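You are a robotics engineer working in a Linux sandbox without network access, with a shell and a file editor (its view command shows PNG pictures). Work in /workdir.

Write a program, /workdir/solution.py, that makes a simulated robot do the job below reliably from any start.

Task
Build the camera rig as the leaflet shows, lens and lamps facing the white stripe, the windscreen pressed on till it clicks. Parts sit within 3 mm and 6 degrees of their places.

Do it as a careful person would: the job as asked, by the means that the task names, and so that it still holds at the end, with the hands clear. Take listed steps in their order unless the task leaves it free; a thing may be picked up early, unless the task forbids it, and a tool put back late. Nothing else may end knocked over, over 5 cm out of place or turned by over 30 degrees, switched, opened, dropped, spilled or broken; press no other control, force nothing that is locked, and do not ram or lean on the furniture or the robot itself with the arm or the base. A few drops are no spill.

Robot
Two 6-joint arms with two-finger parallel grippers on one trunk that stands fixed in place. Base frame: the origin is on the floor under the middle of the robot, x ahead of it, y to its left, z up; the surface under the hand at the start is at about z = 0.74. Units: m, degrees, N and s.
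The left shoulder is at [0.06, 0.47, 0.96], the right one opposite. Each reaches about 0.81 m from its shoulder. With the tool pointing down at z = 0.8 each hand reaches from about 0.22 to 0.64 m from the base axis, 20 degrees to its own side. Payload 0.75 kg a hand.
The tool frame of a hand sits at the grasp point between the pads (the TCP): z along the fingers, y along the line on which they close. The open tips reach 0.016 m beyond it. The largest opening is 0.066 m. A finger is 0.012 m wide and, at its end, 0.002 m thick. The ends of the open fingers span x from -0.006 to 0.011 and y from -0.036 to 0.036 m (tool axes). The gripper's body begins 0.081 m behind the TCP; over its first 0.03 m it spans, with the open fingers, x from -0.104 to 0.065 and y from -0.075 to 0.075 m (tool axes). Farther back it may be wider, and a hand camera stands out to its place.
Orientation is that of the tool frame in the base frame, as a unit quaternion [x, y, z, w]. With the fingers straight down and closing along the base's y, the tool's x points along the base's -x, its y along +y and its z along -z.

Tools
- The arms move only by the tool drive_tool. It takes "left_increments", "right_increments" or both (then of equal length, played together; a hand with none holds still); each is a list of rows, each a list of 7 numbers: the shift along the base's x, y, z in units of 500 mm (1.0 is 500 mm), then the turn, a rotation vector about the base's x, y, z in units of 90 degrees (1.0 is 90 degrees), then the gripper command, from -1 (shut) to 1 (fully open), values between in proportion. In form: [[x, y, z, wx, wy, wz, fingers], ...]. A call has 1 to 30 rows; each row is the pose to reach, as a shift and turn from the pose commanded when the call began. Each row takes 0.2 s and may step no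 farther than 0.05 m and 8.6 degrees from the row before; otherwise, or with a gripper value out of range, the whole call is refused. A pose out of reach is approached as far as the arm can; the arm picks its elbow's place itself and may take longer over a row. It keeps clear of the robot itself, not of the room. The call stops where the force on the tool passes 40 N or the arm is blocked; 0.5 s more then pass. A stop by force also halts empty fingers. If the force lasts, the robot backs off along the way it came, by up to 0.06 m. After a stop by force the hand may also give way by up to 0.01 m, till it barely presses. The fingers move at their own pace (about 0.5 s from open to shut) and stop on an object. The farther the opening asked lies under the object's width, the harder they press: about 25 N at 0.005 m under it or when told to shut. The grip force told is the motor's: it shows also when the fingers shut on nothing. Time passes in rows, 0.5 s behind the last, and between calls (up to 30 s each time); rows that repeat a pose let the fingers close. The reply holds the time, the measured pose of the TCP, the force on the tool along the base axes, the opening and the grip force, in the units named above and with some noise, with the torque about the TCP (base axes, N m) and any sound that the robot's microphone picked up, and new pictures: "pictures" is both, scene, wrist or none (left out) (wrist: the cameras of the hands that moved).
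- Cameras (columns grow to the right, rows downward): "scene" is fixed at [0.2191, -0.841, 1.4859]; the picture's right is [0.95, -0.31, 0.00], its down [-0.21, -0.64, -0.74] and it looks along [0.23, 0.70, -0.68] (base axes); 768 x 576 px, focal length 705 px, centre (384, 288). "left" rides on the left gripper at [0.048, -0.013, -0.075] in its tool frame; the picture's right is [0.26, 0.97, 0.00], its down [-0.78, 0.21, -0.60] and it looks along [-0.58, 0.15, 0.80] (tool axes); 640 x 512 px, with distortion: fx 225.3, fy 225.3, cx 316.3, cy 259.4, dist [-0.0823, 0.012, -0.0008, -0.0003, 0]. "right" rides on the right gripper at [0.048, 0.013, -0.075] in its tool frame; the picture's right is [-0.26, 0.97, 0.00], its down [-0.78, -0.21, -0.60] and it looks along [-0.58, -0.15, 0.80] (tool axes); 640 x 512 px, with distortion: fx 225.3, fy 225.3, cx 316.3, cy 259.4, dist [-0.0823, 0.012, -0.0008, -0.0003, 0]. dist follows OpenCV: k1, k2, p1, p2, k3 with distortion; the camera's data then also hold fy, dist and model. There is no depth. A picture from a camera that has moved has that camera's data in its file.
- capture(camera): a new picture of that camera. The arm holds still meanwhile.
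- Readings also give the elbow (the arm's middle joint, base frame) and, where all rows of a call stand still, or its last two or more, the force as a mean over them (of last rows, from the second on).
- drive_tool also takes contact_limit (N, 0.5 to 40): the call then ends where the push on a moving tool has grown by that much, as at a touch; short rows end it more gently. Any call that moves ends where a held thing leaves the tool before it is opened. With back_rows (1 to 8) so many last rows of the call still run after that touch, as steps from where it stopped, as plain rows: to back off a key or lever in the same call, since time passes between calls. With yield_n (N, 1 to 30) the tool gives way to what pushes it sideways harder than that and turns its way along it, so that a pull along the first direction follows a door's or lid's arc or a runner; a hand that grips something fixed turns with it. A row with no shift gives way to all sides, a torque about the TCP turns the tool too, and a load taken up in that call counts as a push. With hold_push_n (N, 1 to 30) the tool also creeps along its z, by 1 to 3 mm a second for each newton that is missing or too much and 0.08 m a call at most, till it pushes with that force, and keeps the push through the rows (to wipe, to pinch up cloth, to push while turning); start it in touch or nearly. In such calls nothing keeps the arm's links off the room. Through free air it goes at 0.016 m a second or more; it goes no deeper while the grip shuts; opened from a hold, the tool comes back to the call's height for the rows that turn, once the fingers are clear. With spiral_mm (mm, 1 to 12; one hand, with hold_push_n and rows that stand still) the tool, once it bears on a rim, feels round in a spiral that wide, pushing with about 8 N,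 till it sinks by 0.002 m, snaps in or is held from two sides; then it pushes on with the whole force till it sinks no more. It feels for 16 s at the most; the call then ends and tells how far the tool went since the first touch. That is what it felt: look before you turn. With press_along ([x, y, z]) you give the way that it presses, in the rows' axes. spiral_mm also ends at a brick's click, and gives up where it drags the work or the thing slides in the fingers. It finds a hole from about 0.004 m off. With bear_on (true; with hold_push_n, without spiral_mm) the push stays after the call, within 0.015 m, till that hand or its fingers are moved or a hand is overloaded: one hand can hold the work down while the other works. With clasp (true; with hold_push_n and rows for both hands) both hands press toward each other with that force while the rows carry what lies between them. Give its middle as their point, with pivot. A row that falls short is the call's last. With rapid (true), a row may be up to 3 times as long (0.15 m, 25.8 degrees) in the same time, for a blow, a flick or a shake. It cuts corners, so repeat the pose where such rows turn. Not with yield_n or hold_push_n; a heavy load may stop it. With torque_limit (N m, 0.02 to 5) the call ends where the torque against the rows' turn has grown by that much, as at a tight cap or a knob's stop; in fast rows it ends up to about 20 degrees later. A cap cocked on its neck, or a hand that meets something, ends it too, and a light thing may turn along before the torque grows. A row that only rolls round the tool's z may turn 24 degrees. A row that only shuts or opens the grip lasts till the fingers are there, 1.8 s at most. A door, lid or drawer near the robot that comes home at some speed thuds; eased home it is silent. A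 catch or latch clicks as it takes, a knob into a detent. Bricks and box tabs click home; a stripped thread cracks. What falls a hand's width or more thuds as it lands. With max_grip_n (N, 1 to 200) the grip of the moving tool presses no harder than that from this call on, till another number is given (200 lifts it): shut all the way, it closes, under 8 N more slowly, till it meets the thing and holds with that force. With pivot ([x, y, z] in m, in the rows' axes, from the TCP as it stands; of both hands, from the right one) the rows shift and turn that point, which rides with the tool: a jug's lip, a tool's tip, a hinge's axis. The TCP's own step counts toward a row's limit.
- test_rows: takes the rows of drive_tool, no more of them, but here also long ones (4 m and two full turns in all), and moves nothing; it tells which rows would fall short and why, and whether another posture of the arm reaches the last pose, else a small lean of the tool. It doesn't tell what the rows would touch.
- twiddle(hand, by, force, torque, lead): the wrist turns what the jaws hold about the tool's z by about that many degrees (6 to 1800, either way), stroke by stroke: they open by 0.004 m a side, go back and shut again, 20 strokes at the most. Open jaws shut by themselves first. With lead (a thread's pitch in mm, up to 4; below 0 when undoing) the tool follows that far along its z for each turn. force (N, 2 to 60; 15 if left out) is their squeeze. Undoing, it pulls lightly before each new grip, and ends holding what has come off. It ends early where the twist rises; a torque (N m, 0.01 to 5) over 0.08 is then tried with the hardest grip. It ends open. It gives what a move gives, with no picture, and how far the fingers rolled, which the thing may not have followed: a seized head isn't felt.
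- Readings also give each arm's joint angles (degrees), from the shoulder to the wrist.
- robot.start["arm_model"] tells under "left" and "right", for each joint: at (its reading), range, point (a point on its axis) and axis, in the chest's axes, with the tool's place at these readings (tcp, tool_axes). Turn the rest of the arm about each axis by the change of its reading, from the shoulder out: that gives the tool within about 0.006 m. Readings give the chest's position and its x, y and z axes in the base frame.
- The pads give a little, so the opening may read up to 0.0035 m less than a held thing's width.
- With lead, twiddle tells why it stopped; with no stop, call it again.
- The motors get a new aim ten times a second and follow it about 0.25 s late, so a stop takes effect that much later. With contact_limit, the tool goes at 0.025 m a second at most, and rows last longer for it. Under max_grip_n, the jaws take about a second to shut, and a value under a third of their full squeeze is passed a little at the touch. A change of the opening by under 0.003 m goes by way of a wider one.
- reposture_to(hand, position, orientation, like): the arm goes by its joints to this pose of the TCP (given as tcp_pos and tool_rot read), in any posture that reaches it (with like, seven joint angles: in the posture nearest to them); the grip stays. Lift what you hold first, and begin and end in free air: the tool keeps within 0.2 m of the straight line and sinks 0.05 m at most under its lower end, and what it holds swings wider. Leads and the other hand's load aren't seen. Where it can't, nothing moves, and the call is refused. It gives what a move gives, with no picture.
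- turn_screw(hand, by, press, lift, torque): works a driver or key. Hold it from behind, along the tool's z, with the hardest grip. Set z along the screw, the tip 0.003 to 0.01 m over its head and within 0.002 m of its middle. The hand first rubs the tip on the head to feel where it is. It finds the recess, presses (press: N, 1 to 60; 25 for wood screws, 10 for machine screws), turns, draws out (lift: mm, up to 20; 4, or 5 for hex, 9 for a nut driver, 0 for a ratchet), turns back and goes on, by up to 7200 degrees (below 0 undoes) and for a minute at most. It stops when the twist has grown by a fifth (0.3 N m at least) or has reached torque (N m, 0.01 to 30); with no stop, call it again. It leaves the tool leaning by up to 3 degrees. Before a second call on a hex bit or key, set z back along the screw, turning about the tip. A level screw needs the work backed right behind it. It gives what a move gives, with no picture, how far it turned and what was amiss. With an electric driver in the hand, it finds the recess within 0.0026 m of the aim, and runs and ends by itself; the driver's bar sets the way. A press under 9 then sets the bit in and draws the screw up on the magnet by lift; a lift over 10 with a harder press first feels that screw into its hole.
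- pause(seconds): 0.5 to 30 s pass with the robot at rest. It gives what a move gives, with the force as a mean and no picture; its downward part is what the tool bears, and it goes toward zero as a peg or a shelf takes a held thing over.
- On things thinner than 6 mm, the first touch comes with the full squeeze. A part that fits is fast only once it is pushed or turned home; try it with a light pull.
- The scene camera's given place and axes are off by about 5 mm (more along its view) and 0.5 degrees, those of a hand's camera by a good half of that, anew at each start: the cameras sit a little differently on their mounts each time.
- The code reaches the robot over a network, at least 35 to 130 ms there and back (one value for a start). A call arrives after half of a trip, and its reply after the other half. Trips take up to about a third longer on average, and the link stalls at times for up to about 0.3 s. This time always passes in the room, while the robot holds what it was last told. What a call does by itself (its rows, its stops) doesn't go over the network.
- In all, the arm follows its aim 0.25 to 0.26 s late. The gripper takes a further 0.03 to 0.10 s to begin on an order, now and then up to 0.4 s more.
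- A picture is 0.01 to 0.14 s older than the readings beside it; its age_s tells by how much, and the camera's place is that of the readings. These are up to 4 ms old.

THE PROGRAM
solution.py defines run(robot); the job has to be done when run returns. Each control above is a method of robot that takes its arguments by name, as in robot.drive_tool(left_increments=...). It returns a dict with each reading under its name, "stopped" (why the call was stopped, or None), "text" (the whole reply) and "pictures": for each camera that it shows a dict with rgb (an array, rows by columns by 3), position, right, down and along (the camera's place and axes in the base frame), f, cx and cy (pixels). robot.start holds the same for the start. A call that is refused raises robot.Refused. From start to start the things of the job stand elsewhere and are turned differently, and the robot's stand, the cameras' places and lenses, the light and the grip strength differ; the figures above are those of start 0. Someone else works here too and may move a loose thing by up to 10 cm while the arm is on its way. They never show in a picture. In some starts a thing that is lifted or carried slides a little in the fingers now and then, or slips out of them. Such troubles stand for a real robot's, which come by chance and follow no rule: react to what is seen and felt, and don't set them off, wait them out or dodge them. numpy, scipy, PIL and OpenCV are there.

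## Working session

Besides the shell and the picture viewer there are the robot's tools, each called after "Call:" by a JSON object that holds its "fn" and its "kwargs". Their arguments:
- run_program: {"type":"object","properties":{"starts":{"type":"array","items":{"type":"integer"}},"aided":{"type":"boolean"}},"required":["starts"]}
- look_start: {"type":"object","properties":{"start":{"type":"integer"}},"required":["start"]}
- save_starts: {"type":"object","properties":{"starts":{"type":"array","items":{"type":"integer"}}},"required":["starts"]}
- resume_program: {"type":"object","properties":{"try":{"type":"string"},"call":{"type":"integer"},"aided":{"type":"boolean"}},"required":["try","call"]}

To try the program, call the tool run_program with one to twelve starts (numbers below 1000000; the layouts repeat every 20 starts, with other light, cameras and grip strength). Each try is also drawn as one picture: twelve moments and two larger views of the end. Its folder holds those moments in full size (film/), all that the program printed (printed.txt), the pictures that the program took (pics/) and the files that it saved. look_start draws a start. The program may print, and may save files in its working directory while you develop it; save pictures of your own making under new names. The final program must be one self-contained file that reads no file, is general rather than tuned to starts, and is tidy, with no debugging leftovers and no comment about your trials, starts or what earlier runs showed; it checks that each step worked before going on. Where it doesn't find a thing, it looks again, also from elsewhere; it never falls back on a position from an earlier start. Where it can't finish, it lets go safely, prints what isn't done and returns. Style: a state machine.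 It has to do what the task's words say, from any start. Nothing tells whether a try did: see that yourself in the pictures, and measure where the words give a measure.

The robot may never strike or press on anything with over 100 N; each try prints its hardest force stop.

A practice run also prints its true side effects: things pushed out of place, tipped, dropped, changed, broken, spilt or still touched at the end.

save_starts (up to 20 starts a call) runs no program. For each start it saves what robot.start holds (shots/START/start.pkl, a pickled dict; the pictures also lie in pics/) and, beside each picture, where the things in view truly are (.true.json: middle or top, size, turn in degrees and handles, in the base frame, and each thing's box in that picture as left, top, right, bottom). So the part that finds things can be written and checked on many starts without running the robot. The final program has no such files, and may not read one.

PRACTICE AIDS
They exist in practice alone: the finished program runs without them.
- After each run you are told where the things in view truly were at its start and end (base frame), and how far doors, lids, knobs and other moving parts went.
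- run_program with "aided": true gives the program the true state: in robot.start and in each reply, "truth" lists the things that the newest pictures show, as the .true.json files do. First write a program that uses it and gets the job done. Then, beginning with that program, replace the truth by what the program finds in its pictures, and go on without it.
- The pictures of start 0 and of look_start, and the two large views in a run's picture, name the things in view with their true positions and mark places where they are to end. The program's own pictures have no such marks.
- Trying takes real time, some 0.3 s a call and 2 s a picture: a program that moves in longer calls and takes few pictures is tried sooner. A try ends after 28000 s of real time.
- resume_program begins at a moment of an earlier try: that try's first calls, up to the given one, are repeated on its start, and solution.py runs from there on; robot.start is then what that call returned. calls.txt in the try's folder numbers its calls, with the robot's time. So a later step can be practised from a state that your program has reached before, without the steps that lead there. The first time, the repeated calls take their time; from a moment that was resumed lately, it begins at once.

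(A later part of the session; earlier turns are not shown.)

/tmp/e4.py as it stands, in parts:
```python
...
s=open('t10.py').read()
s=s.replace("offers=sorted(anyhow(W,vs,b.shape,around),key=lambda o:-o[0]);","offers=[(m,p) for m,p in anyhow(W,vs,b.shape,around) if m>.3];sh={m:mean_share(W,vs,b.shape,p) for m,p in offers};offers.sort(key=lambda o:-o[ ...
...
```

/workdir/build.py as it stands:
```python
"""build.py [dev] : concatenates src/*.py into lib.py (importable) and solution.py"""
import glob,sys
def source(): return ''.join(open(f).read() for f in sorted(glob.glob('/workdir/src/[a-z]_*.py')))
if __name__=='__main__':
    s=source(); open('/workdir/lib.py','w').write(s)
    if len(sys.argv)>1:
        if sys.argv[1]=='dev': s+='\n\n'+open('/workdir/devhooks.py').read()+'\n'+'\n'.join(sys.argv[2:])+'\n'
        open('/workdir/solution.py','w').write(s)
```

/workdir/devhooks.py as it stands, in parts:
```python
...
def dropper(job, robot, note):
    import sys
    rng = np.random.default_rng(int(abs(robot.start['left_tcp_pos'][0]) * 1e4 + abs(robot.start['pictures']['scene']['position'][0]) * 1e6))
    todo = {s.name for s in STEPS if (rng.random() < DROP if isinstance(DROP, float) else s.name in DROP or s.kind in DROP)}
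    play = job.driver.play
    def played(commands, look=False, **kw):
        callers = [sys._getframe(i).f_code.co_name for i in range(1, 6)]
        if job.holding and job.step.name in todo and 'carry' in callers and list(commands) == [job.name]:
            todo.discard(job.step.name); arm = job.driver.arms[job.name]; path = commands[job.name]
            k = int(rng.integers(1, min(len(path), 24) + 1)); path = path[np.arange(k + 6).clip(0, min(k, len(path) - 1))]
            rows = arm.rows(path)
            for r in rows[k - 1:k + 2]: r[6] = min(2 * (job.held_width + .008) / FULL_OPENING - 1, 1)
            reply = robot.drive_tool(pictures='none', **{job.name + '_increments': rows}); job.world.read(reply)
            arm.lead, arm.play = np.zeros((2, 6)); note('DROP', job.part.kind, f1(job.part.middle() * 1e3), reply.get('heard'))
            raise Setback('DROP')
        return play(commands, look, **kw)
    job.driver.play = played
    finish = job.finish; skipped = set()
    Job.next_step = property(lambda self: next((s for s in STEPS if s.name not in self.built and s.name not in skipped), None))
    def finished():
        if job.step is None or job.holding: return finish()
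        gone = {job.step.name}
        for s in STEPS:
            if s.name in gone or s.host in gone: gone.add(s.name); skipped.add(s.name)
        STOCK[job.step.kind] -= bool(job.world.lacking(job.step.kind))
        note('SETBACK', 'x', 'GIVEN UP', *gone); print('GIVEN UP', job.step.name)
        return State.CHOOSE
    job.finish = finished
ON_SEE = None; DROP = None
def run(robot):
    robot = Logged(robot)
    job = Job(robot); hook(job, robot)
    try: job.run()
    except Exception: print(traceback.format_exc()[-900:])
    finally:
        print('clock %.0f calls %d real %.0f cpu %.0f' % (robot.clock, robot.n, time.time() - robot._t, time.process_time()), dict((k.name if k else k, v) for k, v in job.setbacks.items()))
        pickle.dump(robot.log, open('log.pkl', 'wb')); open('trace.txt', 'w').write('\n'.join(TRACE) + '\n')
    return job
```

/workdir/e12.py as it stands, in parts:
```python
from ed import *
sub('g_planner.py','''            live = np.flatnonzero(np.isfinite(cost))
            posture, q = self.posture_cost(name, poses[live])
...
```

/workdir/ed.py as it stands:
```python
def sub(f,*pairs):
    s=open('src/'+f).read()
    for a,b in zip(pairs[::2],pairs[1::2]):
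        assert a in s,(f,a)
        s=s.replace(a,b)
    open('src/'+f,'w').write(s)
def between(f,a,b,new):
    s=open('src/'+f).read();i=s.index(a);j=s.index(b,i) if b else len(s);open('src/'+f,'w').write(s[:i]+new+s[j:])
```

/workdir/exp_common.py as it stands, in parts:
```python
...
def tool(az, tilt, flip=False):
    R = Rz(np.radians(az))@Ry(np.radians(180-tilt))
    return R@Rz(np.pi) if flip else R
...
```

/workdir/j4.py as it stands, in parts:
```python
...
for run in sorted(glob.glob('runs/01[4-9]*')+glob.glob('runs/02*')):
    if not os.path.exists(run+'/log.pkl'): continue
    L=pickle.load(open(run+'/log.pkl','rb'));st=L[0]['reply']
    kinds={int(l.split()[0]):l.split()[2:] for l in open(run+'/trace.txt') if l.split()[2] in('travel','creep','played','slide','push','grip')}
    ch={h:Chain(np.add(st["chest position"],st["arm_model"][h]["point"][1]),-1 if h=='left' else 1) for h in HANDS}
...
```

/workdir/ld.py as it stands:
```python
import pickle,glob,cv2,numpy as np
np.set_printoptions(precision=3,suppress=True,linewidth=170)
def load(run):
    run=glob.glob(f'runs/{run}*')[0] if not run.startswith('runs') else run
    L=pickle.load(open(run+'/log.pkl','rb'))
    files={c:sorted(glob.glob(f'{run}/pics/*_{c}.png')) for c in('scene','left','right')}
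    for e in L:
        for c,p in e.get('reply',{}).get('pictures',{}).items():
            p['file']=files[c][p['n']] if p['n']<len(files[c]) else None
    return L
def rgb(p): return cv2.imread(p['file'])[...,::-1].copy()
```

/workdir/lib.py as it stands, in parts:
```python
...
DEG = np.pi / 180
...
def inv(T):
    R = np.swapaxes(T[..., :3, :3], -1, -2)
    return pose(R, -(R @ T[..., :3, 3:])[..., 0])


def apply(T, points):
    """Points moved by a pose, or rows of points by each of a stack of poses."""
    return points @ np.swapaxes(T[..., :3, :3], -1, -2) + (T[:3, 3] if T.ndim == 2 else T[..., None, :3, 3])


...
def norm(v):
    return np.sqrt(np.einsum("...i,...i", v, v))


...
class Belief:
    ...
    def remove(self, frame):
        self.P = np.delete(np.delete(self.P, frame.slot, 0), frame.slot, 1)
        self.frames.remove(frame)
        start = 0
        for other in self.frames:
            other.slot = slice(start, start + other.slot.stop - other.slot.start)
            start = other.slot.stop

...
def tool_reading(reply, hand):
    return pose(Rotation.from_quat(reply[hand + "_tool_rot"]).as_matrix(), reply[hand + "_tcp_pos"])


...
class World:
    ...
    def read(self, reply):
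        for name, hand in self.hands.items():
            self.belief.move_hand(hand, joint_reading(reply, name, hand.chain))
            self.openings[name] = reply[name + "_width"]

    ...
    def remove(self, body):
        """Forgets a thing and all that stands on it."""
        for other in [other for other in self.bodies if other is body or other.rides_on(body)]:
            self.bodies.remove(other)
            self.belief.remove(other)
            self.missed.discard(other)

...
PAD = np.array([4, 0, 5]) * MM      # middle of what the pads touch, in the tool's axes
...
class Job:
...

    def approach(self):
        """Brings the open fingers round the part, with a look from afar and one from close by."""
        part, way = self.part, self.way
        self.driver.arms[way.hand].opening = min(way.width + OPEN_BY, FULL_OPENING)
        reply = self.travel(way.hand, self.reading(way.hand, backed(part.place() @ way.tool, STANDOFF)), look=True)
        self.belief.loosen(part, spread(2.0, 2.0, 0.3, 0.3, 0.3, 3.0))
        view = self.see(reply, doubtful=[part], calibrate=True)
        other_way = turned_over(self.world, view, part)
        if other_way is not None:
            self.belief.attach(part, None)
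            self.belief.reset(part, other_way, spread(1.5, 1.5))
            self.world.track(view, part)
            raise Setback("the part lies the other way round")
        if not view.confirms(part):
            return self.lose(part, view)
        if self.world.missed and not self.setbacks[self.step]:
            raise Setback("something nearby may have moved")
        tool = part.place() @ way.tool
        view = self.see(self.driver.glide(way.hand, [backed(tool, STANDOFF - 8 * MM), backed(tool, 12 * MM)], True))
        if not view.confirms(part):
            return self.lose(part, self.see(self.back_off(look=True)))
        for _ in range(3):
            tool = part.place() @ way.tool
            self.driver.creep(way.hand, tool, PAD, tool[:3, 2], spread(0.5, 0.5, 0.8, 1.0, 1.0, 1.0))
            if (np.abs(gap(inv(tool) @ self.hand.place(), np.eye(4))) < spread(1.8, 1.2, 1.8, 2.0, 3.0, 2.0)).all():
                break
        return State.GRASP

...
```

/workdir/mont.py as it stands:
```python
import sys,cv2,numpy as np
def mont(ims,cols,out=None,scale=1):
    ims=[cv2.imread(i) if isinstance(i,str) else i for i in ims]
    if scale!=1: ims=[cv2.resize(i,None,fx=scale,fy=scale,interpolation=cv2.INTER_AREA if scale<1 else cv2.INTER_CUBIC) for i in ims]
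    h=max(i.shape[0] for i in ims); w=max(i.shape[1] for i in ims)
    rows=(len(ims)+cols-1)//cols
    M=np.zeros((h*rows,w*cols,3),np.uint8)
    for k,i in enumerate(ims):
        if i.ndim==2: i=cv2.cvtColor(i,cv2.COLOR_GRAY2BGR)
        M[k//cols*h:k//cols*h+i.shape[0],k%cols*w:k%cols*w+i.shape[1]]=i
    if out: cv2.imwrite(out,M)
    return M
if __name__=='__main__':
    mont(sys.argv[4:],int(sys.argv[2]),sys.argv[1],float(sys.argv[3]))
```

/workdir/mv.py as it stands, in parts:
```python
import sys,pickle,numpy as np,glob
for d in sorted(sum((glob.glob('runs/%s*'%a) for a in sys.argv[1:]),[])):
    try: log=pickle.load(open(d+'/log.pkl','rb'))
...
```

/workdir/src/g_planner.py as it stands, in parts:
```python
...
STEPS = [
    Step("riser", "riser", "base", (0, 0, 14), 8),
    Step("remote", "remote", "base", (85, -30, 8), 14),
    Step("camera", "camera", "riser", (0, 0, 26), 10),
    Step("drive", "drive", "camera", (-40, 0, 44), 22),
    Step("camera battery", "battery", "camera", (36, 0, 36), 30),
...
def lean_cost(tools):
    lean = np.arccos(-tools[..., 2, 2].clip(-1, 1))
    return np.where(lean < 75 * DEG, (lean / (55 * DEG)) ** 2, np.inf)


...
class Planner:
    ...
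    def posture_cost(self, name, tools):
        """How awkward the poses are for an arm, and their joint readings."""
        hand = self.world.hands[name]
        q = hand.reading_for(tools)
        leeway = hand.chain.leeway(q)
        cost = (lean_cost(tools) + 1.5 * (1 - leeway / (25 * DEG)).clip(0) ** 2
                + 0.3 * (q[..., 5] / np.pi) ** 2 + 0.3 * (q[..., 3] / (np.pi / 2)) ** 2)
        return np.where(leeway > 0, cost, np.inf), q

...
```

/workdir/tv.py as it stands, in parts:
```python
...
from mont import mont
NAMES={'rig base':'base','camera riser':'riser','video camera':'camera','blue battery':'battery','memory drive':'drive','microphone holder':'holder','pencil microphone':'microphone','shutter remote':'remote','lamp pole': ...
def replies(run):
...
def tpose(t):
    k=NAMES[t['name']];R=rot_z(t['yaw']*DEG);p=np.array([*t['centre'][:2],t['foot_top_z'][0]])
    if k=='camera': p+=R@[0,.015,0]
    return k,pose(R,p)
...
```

View /workdir/v/a.png

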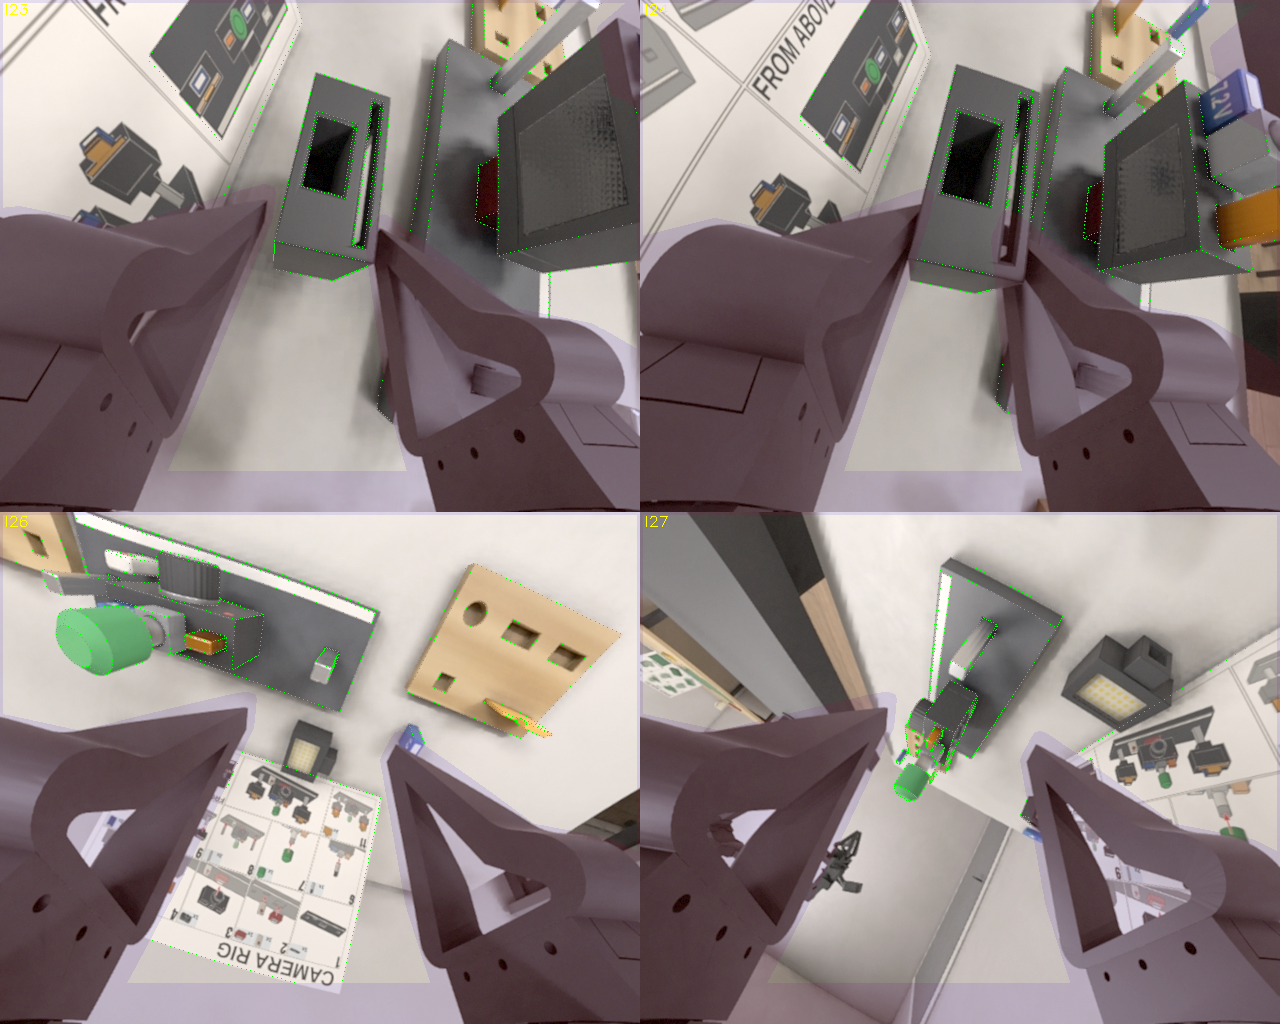

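```bash
cd /workdir && export OMP_NUM_THREADS=1 OPENBLAS_NUM_THREADS=1; cat > j6.py <<'E'
from tv import *
import sys
# true grasp of lamps from truth; and in-hand jumps of all parts
for run in sorted(sum((glob.glob('runs/%s*'%a) for a in sys.argv[1:]),[])):
    if not os.path.exists(run+'/log.pkl'): continue
    L=pickle.load(open(run+'/log.pkl','rb'));T=open(run+'/trace.txt').read().split('\n')[:-1];out=[];jumps=[]
    for j,l in enumerate(T):
        w=l.split()
        if w[2]=='==': i=w.index('cost');kind,h=w[i-2],w[i-1];shut=False
        if w[2:5]==['approach','->','GRASP'] and kind=='lamp':
            n=int(w[0]);tool=tool_reading(L[n+1]['reply'],h);tr=[t for k in(n-1,n-2,n-3) for t in L[k]['reply'].get('truth',[]) if t['name']=='panel lamp']
            t=min(tr,key=lambda t:norm(np.array(t['centre'])-tool[:3,3]),default=None)
            if t is None or t['tilt']>5: continue
            p=apply(inv(tpose(t)[1])@tool,PAD)*1e3
            slip=any('left the tool' in x for x in T[j:j+8])
            out.append('%s(x%.0f z%.0f lean%.0f F%.0f)'%('SLIP' if slip else '',p[0],p[2],np.arccos(-tool[2,2])/DEG,L[n+1]['reply'][h+'_finger_force']))
        if w[2]=='see' and w[4] in('inhand','miss') and T[j-1].split()[4]==w[4]:
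            d=np.array(w[5:11],float)-np.array(T[j-1].split()[5:11],float)
            if norm(d[:3])>4.5 or norm(d[3:])>6: jumps.append('%s@%s:%.0fmm/%.0f'%(kind[:3],w[0],norm(d[:3]),norm(d[3:])))
    print(run[5:],*out,'|',*jumps)
E
python j6.py 014 015 016 017; python - <<'E'
import pickle
for run,n in(('017_start104',204),('015_start44',208),('016_start45',254),('016_start45',263)):
    L=pickle.load(open(f'/workdir/runs/{run}/log.pkl','rb'));r=L[n]['reply'];print(r['text'][:330].replace('\n',' '),r['left_width'],r['right_width'])
E
```

```text
014_start40 (x0 z55 lean20 F27) (x-2 z55 lean12 F27) |
014_start41 (x0 z57 lean21 F24) (x-0 z55 lean6 F24) | bat@409:5mm/2
014_start47 (x25 z59 lean51 F25) (x-1 z60 lean33 F24) (x1 z57 lean9 F25) (x-0 z56 lean11 F25) |
015_start42 (x-1 z54 lean20 F33) (x2 z58 lean21 F33) (x-0 z56 lean11 F33) |
015_start44 (x-25 z60 lean52 F33) SLIP(x22 z56 lean29 F33) | cam@47:5mm/5
015_start58 (x1 z54 lean9 F22) (x0 z55 lean10 F22) | bat@305:1mm/195
016_start45 SLIP(x1 z56 lean3 F33) SLIP(x1 z54 lean1 F33) (x-26 z55 lean18 F33) | rem@58:5mm/1 pol@210:7mm/5 pol@211:6mm/1 pol@212:6mm/4 pol@215:5mm/0
016_start46 | rem@32:4mm/8
016_start48 (x22 z59 lean41 F33) (x-1 z57 lean11 F33) (x1 z55 lean2 F33) (x0 z56 lean9 F33) (x-2 z55 lean8 F33) (x3 z54 lean19 F33) |
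016_start50 (x-22 z55 lean38 F33) |
016_start53 | pol@337:5mm/4 pol@371:2mm/10
016_start59 (x3 z56 lean20 F33) (x-2 z53 lean2 F32) (x7 z57 lean11 F33) |
017_start104 SLIP(x-25 z59 lean52 F33) (x22 z56 lean29 F33) (x6 z55 lean13 F33) |
017_start109 (x-6 z56 lean10 F33) (x0 z56 lean10 F33) |
017_start112 (x0 z53 lean11 F28) (x-1 z54 lean10 F28) | dri@68:1mm/7
017_start114 (x-1 z55 lean8 F29) (x-1 z58 lean12 F29) |
017_start116 (x0 z58 lean20 F21) (x-1 z56 lean7 F21) |
017_start119 (x2 z56 lean21 F33) (x-0 z53 lean2 F33) | fil@324:6mm/1
clock: 584.4 left_tcp_pos: [0.4609, 0.1137, 0.942] left_tool_rot: [-0.63, 0.642, -0.329, -0.289] left_ft_force: [-1.7, 0.2, -0.6] left_wrist_torque: [0.02, -0.03, 0.12] left_width: 0.0 left_finger_force: 18.7 left_joint angles: [27.0, 24.1, 0.0, 94.7, 62.8, 50.0, 77.7] left_elbow: [0.2162, 0.3896, 1.2112] right_tcp_pos: [0.2956, 0.0 0.0237
clock: 400.9 left_tcp_pos: [0.2982, 0.5017, 1.0496] left_tool_rot: [-0.003, 0.997, -0.002, 0.083] left_ft_force: [0.9, 0.5, 0.4] left_wrist_torque: [0.01, 0.0, 0.02] left_width: 0.0446 left_finger_force: 0.0 left_joint angles: [-8.9, -28.7, 0.0, 119.8, 1.7, 79.6, -8.8] left_elbow: [-0.0337, 0.4579, 1.2495] right_tcp_pos: [0.5841 0.0446 0.0001
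clock: 527.9 left_tcp_pos: [0.5589, 0.2915, 0.8445] left_tool_rot: [0.291, 0.956, 0.012, 0.014] left_ft_force: [3.5, -1.5, 0.3] left_wrist_torque: [0.1, 0.1, 0.04] left_width: 0.0 left_finger_force: 24.2 left_joint angles: [20.2, 41.2, 0.0, 68.6, -1.6, 68.7, -13.1] left_elbow: [0.2901, 0.3855, 1.1444] right_tcp_pos: [0.2962, -0. 0.0 0.0239
clock: 552.2 left_tcp_pos: [0.5554, 0.291, 0.8431] left_tool_rot: [0.294, 0.956, 0.002, 0.011] left_ft_force: [4.0, -1.4, -0.4] left_wrist_torque: [0.08, 0.06, -0.04] left_width: 0.0 left_finger_force: 23.0 left_joint angles: [20.0, 40.9, 0.0, 69.6, -0.3, 68.3, -14.1] left_elbow: [0.288, 0.3848, 1.1476] right_tcp_pos: [0.2961, - 0.0 0.0239
```

```bash
cd /workdir && export OMP_NUM_THREADS=1 OPENBLAS_NUM_THREADS=1; cat > e13.py <<'E'
from ed import *
sub('g_planner.py','''        cost = (lean_cost(tools) + 1.5 * (1 - leeway / (25 * DEG)).clip(0) ** 2
''','''        stretch = (52 * DEG - q[..., 2]).clip(0) / (16 * DEG)
        cost = (lean_cost(tools) + 1.5 * (1 - leeway / (25 * DEG)).clip(0) ** 2 + stretch ** 2
''')
s=open('devhooks.py').read()
s=s.replace("todo = {s.name for s in STEPS if (rng.random() < DROP if isinstance(DROP, float) else s.name in DROP or s.kind in DROP)}",
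"todo = [s.name for s in STEPS if (rng.random() < DROP if isinstance(DROP, float) else s.name in DROP or s.kind in DROP)] * TIMES")
s=s.replace("todo.discard(job.step.name)","todo.remove(job.step.name)").replace("skipped = set()","skipped = {s.name for s in STEPS if ONLY and s.kind not in ONLY}")
s=s.replace("ON_SEE = None; DROP = None","ON_SEE = None; DROP = None; TIMES = 1; ONLY = None")
s=s.replace("cpu %.0f' % (robot.clock, robot.n, time.time() - robot._t, time.process_time()), dict((k.name if k else k, v) for k, v in job.setbacks.items()))","cpu %.0f mem %d' % (robot.clock, robot.n, time.time() - robot._t, time.process_time(), __import__('resource').getrusage(0).ru_maxrss // 1024), dict((k.name if k else k, v) for k, v in job.setbacks.items() if v))")
s+='''_print = print
def print(*a):
    if not str(a[0]).endswith('DROP'): _print(*(str(x)[:900 if 'Traceback' in str(x) else 200 if str(x)[0] == '{' else 70] for x in a))
'''
open('devhooks.py','w').write(s)
E
python e13.py; (python p1.py 2 4 6 > /tmp/p1a.txt 2>&1 &); sleep 2; python p1.py 8 10 9; sleep 5; cat /tmp/p1a.txt; python build.py dev "MAX_CLOCK=1700" "DROP={'lamp','camera'}" "ONLY={'riser','camera','pole','lamp'}"
```

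```text
8 40s ris:L0/0.8 rem:R50/9.9>L20/0.5 cam:L0/1.5 dri:L30/2.2 bat:L0/1.0 hol:R10/4.6>L0/0.4 mic:L10/0.1 - pol:L10/0.2 pol:R30/1.2 lam:L10/0.1 lam:R40/10.3>L20/0.9 bat:L10/1.1 bat:L30/2.8 fil:L10/1.0 fil:R40/2.9
10 41s ris:L10/1.5 rem:R40/2.6 cam:L10/1.6 dri:R10/5.0>L10/0.8 bat:L20/2.1 hol:R0/5.0>L20/1.0 mic:L20/0.3 - pol:L10/0.1 pol:R30/1.2 lam:R30/6.7>L10/0.2 lam:L40/15.4>R30/1.4 bat:L0/1.0 bat:R40/2.8 fil:L10/0.8 fil:R40/2.5
9 28s ris:L20/2.6 rem:R0/0.4 cam:L20/1.9 dri:R40/3.0 bat:R20/2.0 hol:R30/3.0 mic:L30/0.8 win:R30/1.0 pol:L10/0.1 pol:R10/0.1 lam:L10/0.1 lam:R10/0.3 bat:L10/1.0 bat:R40/4.4 fil:L10/0.9 fil:R10/0.9
2 31s ris:L10/8.7>R20/2.5 rem:R10/0.1 cam:R20/2.3 dri:R40/2.9 bat:R20/1.7 hol:R30/2.0 mic:L40/2.3 - pol:L20/0.6 pol:R10/0.1 lam:L20/0.6 lam:R30/5.3>R10/0.2 bat:L30/2.3 bat:R20/1.8 fil:L30/1.8 fil:R10/0.9
4 34s ris:R20/1.8 rem:R10/0.1 cam:R0/1.5 dri:R20/1.4 bat:R0/1.0 hol:R20/1.4 mic:L30/0.8 - pol:L10/0.1 pol:R10/0.1 lam:R40/7.5>L10/0.1 lam:L50/12.6>R10/0.1 bat:L10/1.1 bat:R0/1.2 fil:L10/0.9 fil:R10/0.9
6 33s ris:L30/2.8 rem:R30/5.9 cam:R30/3.7 dri:R50/4.2 bat:R40/3.0 hol:R40/3.0 mic:L30/0.8 - pol:L10/0.1 pol:R10/0.2 lam:L0/0.6 lam:R10/0.8 bat:L10/1.0 bat:L0/5.4>R20/1.4 fil:L10/0.9 fil:R10/1.3
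```

```bash
cd /workdir && ls && wc -l src/* && head -c 600 solution.py && tail -30 solution.py
```

```text
run 017: 12 parallel starts -> OOM (4 GB sandbox); use <=6 starts a call. 104,109,112,114,116,119 built
after.sh
build.py
camT.pkl
devhooks.py
devlog.py
dims.py
e1.py
e10.py
e11.py
e12.py
e13.py
e2.py
e3.py
e4.py
e5.py
e6.py
e7.py
e8.py
e9.py
ed.py
exp1.py
exp2.py
exp3.py
exp4.py
exp_common.py
fing.py
fit0.py
fit1.pkl
fit1.py
fit2.py
j1.py
j2.py
j3.py
j4.py
j5.py
j6.py
jc.py
js.py
jt.py
k1.py
kin.py
ld.py
lib.py
mem.py
mem2.py
mont.py
mv.py
o1.py
o2.py
p1.py
p2.py
p3.py
p4.py
p5.py
pics
rp.py
runs
s1.py
shapes0.py
shots
smoke.py
solution.py
src
src_014b
src_015
src_017
start0
sv.py
sv2.py
sv3.py
t1.py
t10.py
t11.py
t12.py
t13.py
t2.py
t3.py
t4.py
t5.py
t6.py
t7.py
t8.py
t9.py
tones.pkl
tr.py
tv.py
u1.py
u2.py
u3.py
u4.py
u5.py
v
vis0.py
   194 src/a_geometry.py
   308 src/b_shapes.py
   219 src/c_view.py
   175 src/d_belief.py
   177 src/e_world.py
   344 src/f_finder.py
   429 src/g_planner.py
   158 src/h_arms.py
   566 src/i_job.py
  2570 total
"""Builds the camera rig of the leaflet with two arms.

Every thing on the table has a wire model. One Kalman filter fits these models to the edges in
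the pictures and learns at the same time how the hands and cameras differ from their readings.
A planner picks the hand and grasp for each part, with a stop on the table where one grasp won't
do. A state machine fetches, fits and checks the parts in the leaflet's order.
"""
import collections
import contextlib
import dataclasses
import enum
import functools
import itertools
from dataclasses import dataclass

import cv2
import numpy as np
from sc        return play(commands, look, **kw)
    job.driver.play = played
    finish = job.finish; skipped = {s.name for s in STEPS if ONLY and s.kind not in ONLY}
    Job.next_step = property(lambda self: next((s for s in STEPS if s.name not in self.built and s.name not in skipped), None))
    def finished():
        if job.step is None or job.holding: return finish()
        gone = {job.step.name}
        for s in STEPS:
            if s.name in gone or s.host in gone: gone.add(s.name); skipped.add(s.name)
        STOCK[job.step.kind] -= bool(job.world.lacking(job.step.kind))
        note('SETBACK', 'x', 'GIVEN UP', *gone); print('GIVEN UP', job.step.name)
        return State.CHOOSE
    job.finish = finished
ON_SEE = None; DROP = None; TIMES = 1; ONLY = None
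def run(robot):
    robot = Logged(robot)
    job = Job(robot); hook(job, robot)
    try: job.run()
    except Exception: print(traceback.format_exc()[-900:])
    finally:
        print('clock %.0f calls %d real %.0f cpu %.0f mem %d' % (robot.clock, robot.n, time.time() - robot._t, time.process_time(), __import__('resource').getrusage(0).ru_maxrss // 1024), dict((k.name if k else k, v) for k, v in job.setbacks.items() if v))
        pickle.dump(robot.log, open('log.pkl', 'wb')); open('trace.txt', 'w').write('\n'.join(TRACE) + '\n')
    return job
_print = print
def print(*a):
    if not str(a[0]).endswith('DROP'): _print(*(str(x)[:900 if 'Traceback' in str(x) else 200 if str(x)[0] == '{' else 70] for x in a))

MAX_CLOCK=1700
DROP={'lamp','camera'}
ONLY={'riser','camera','pole','lamp'}
```

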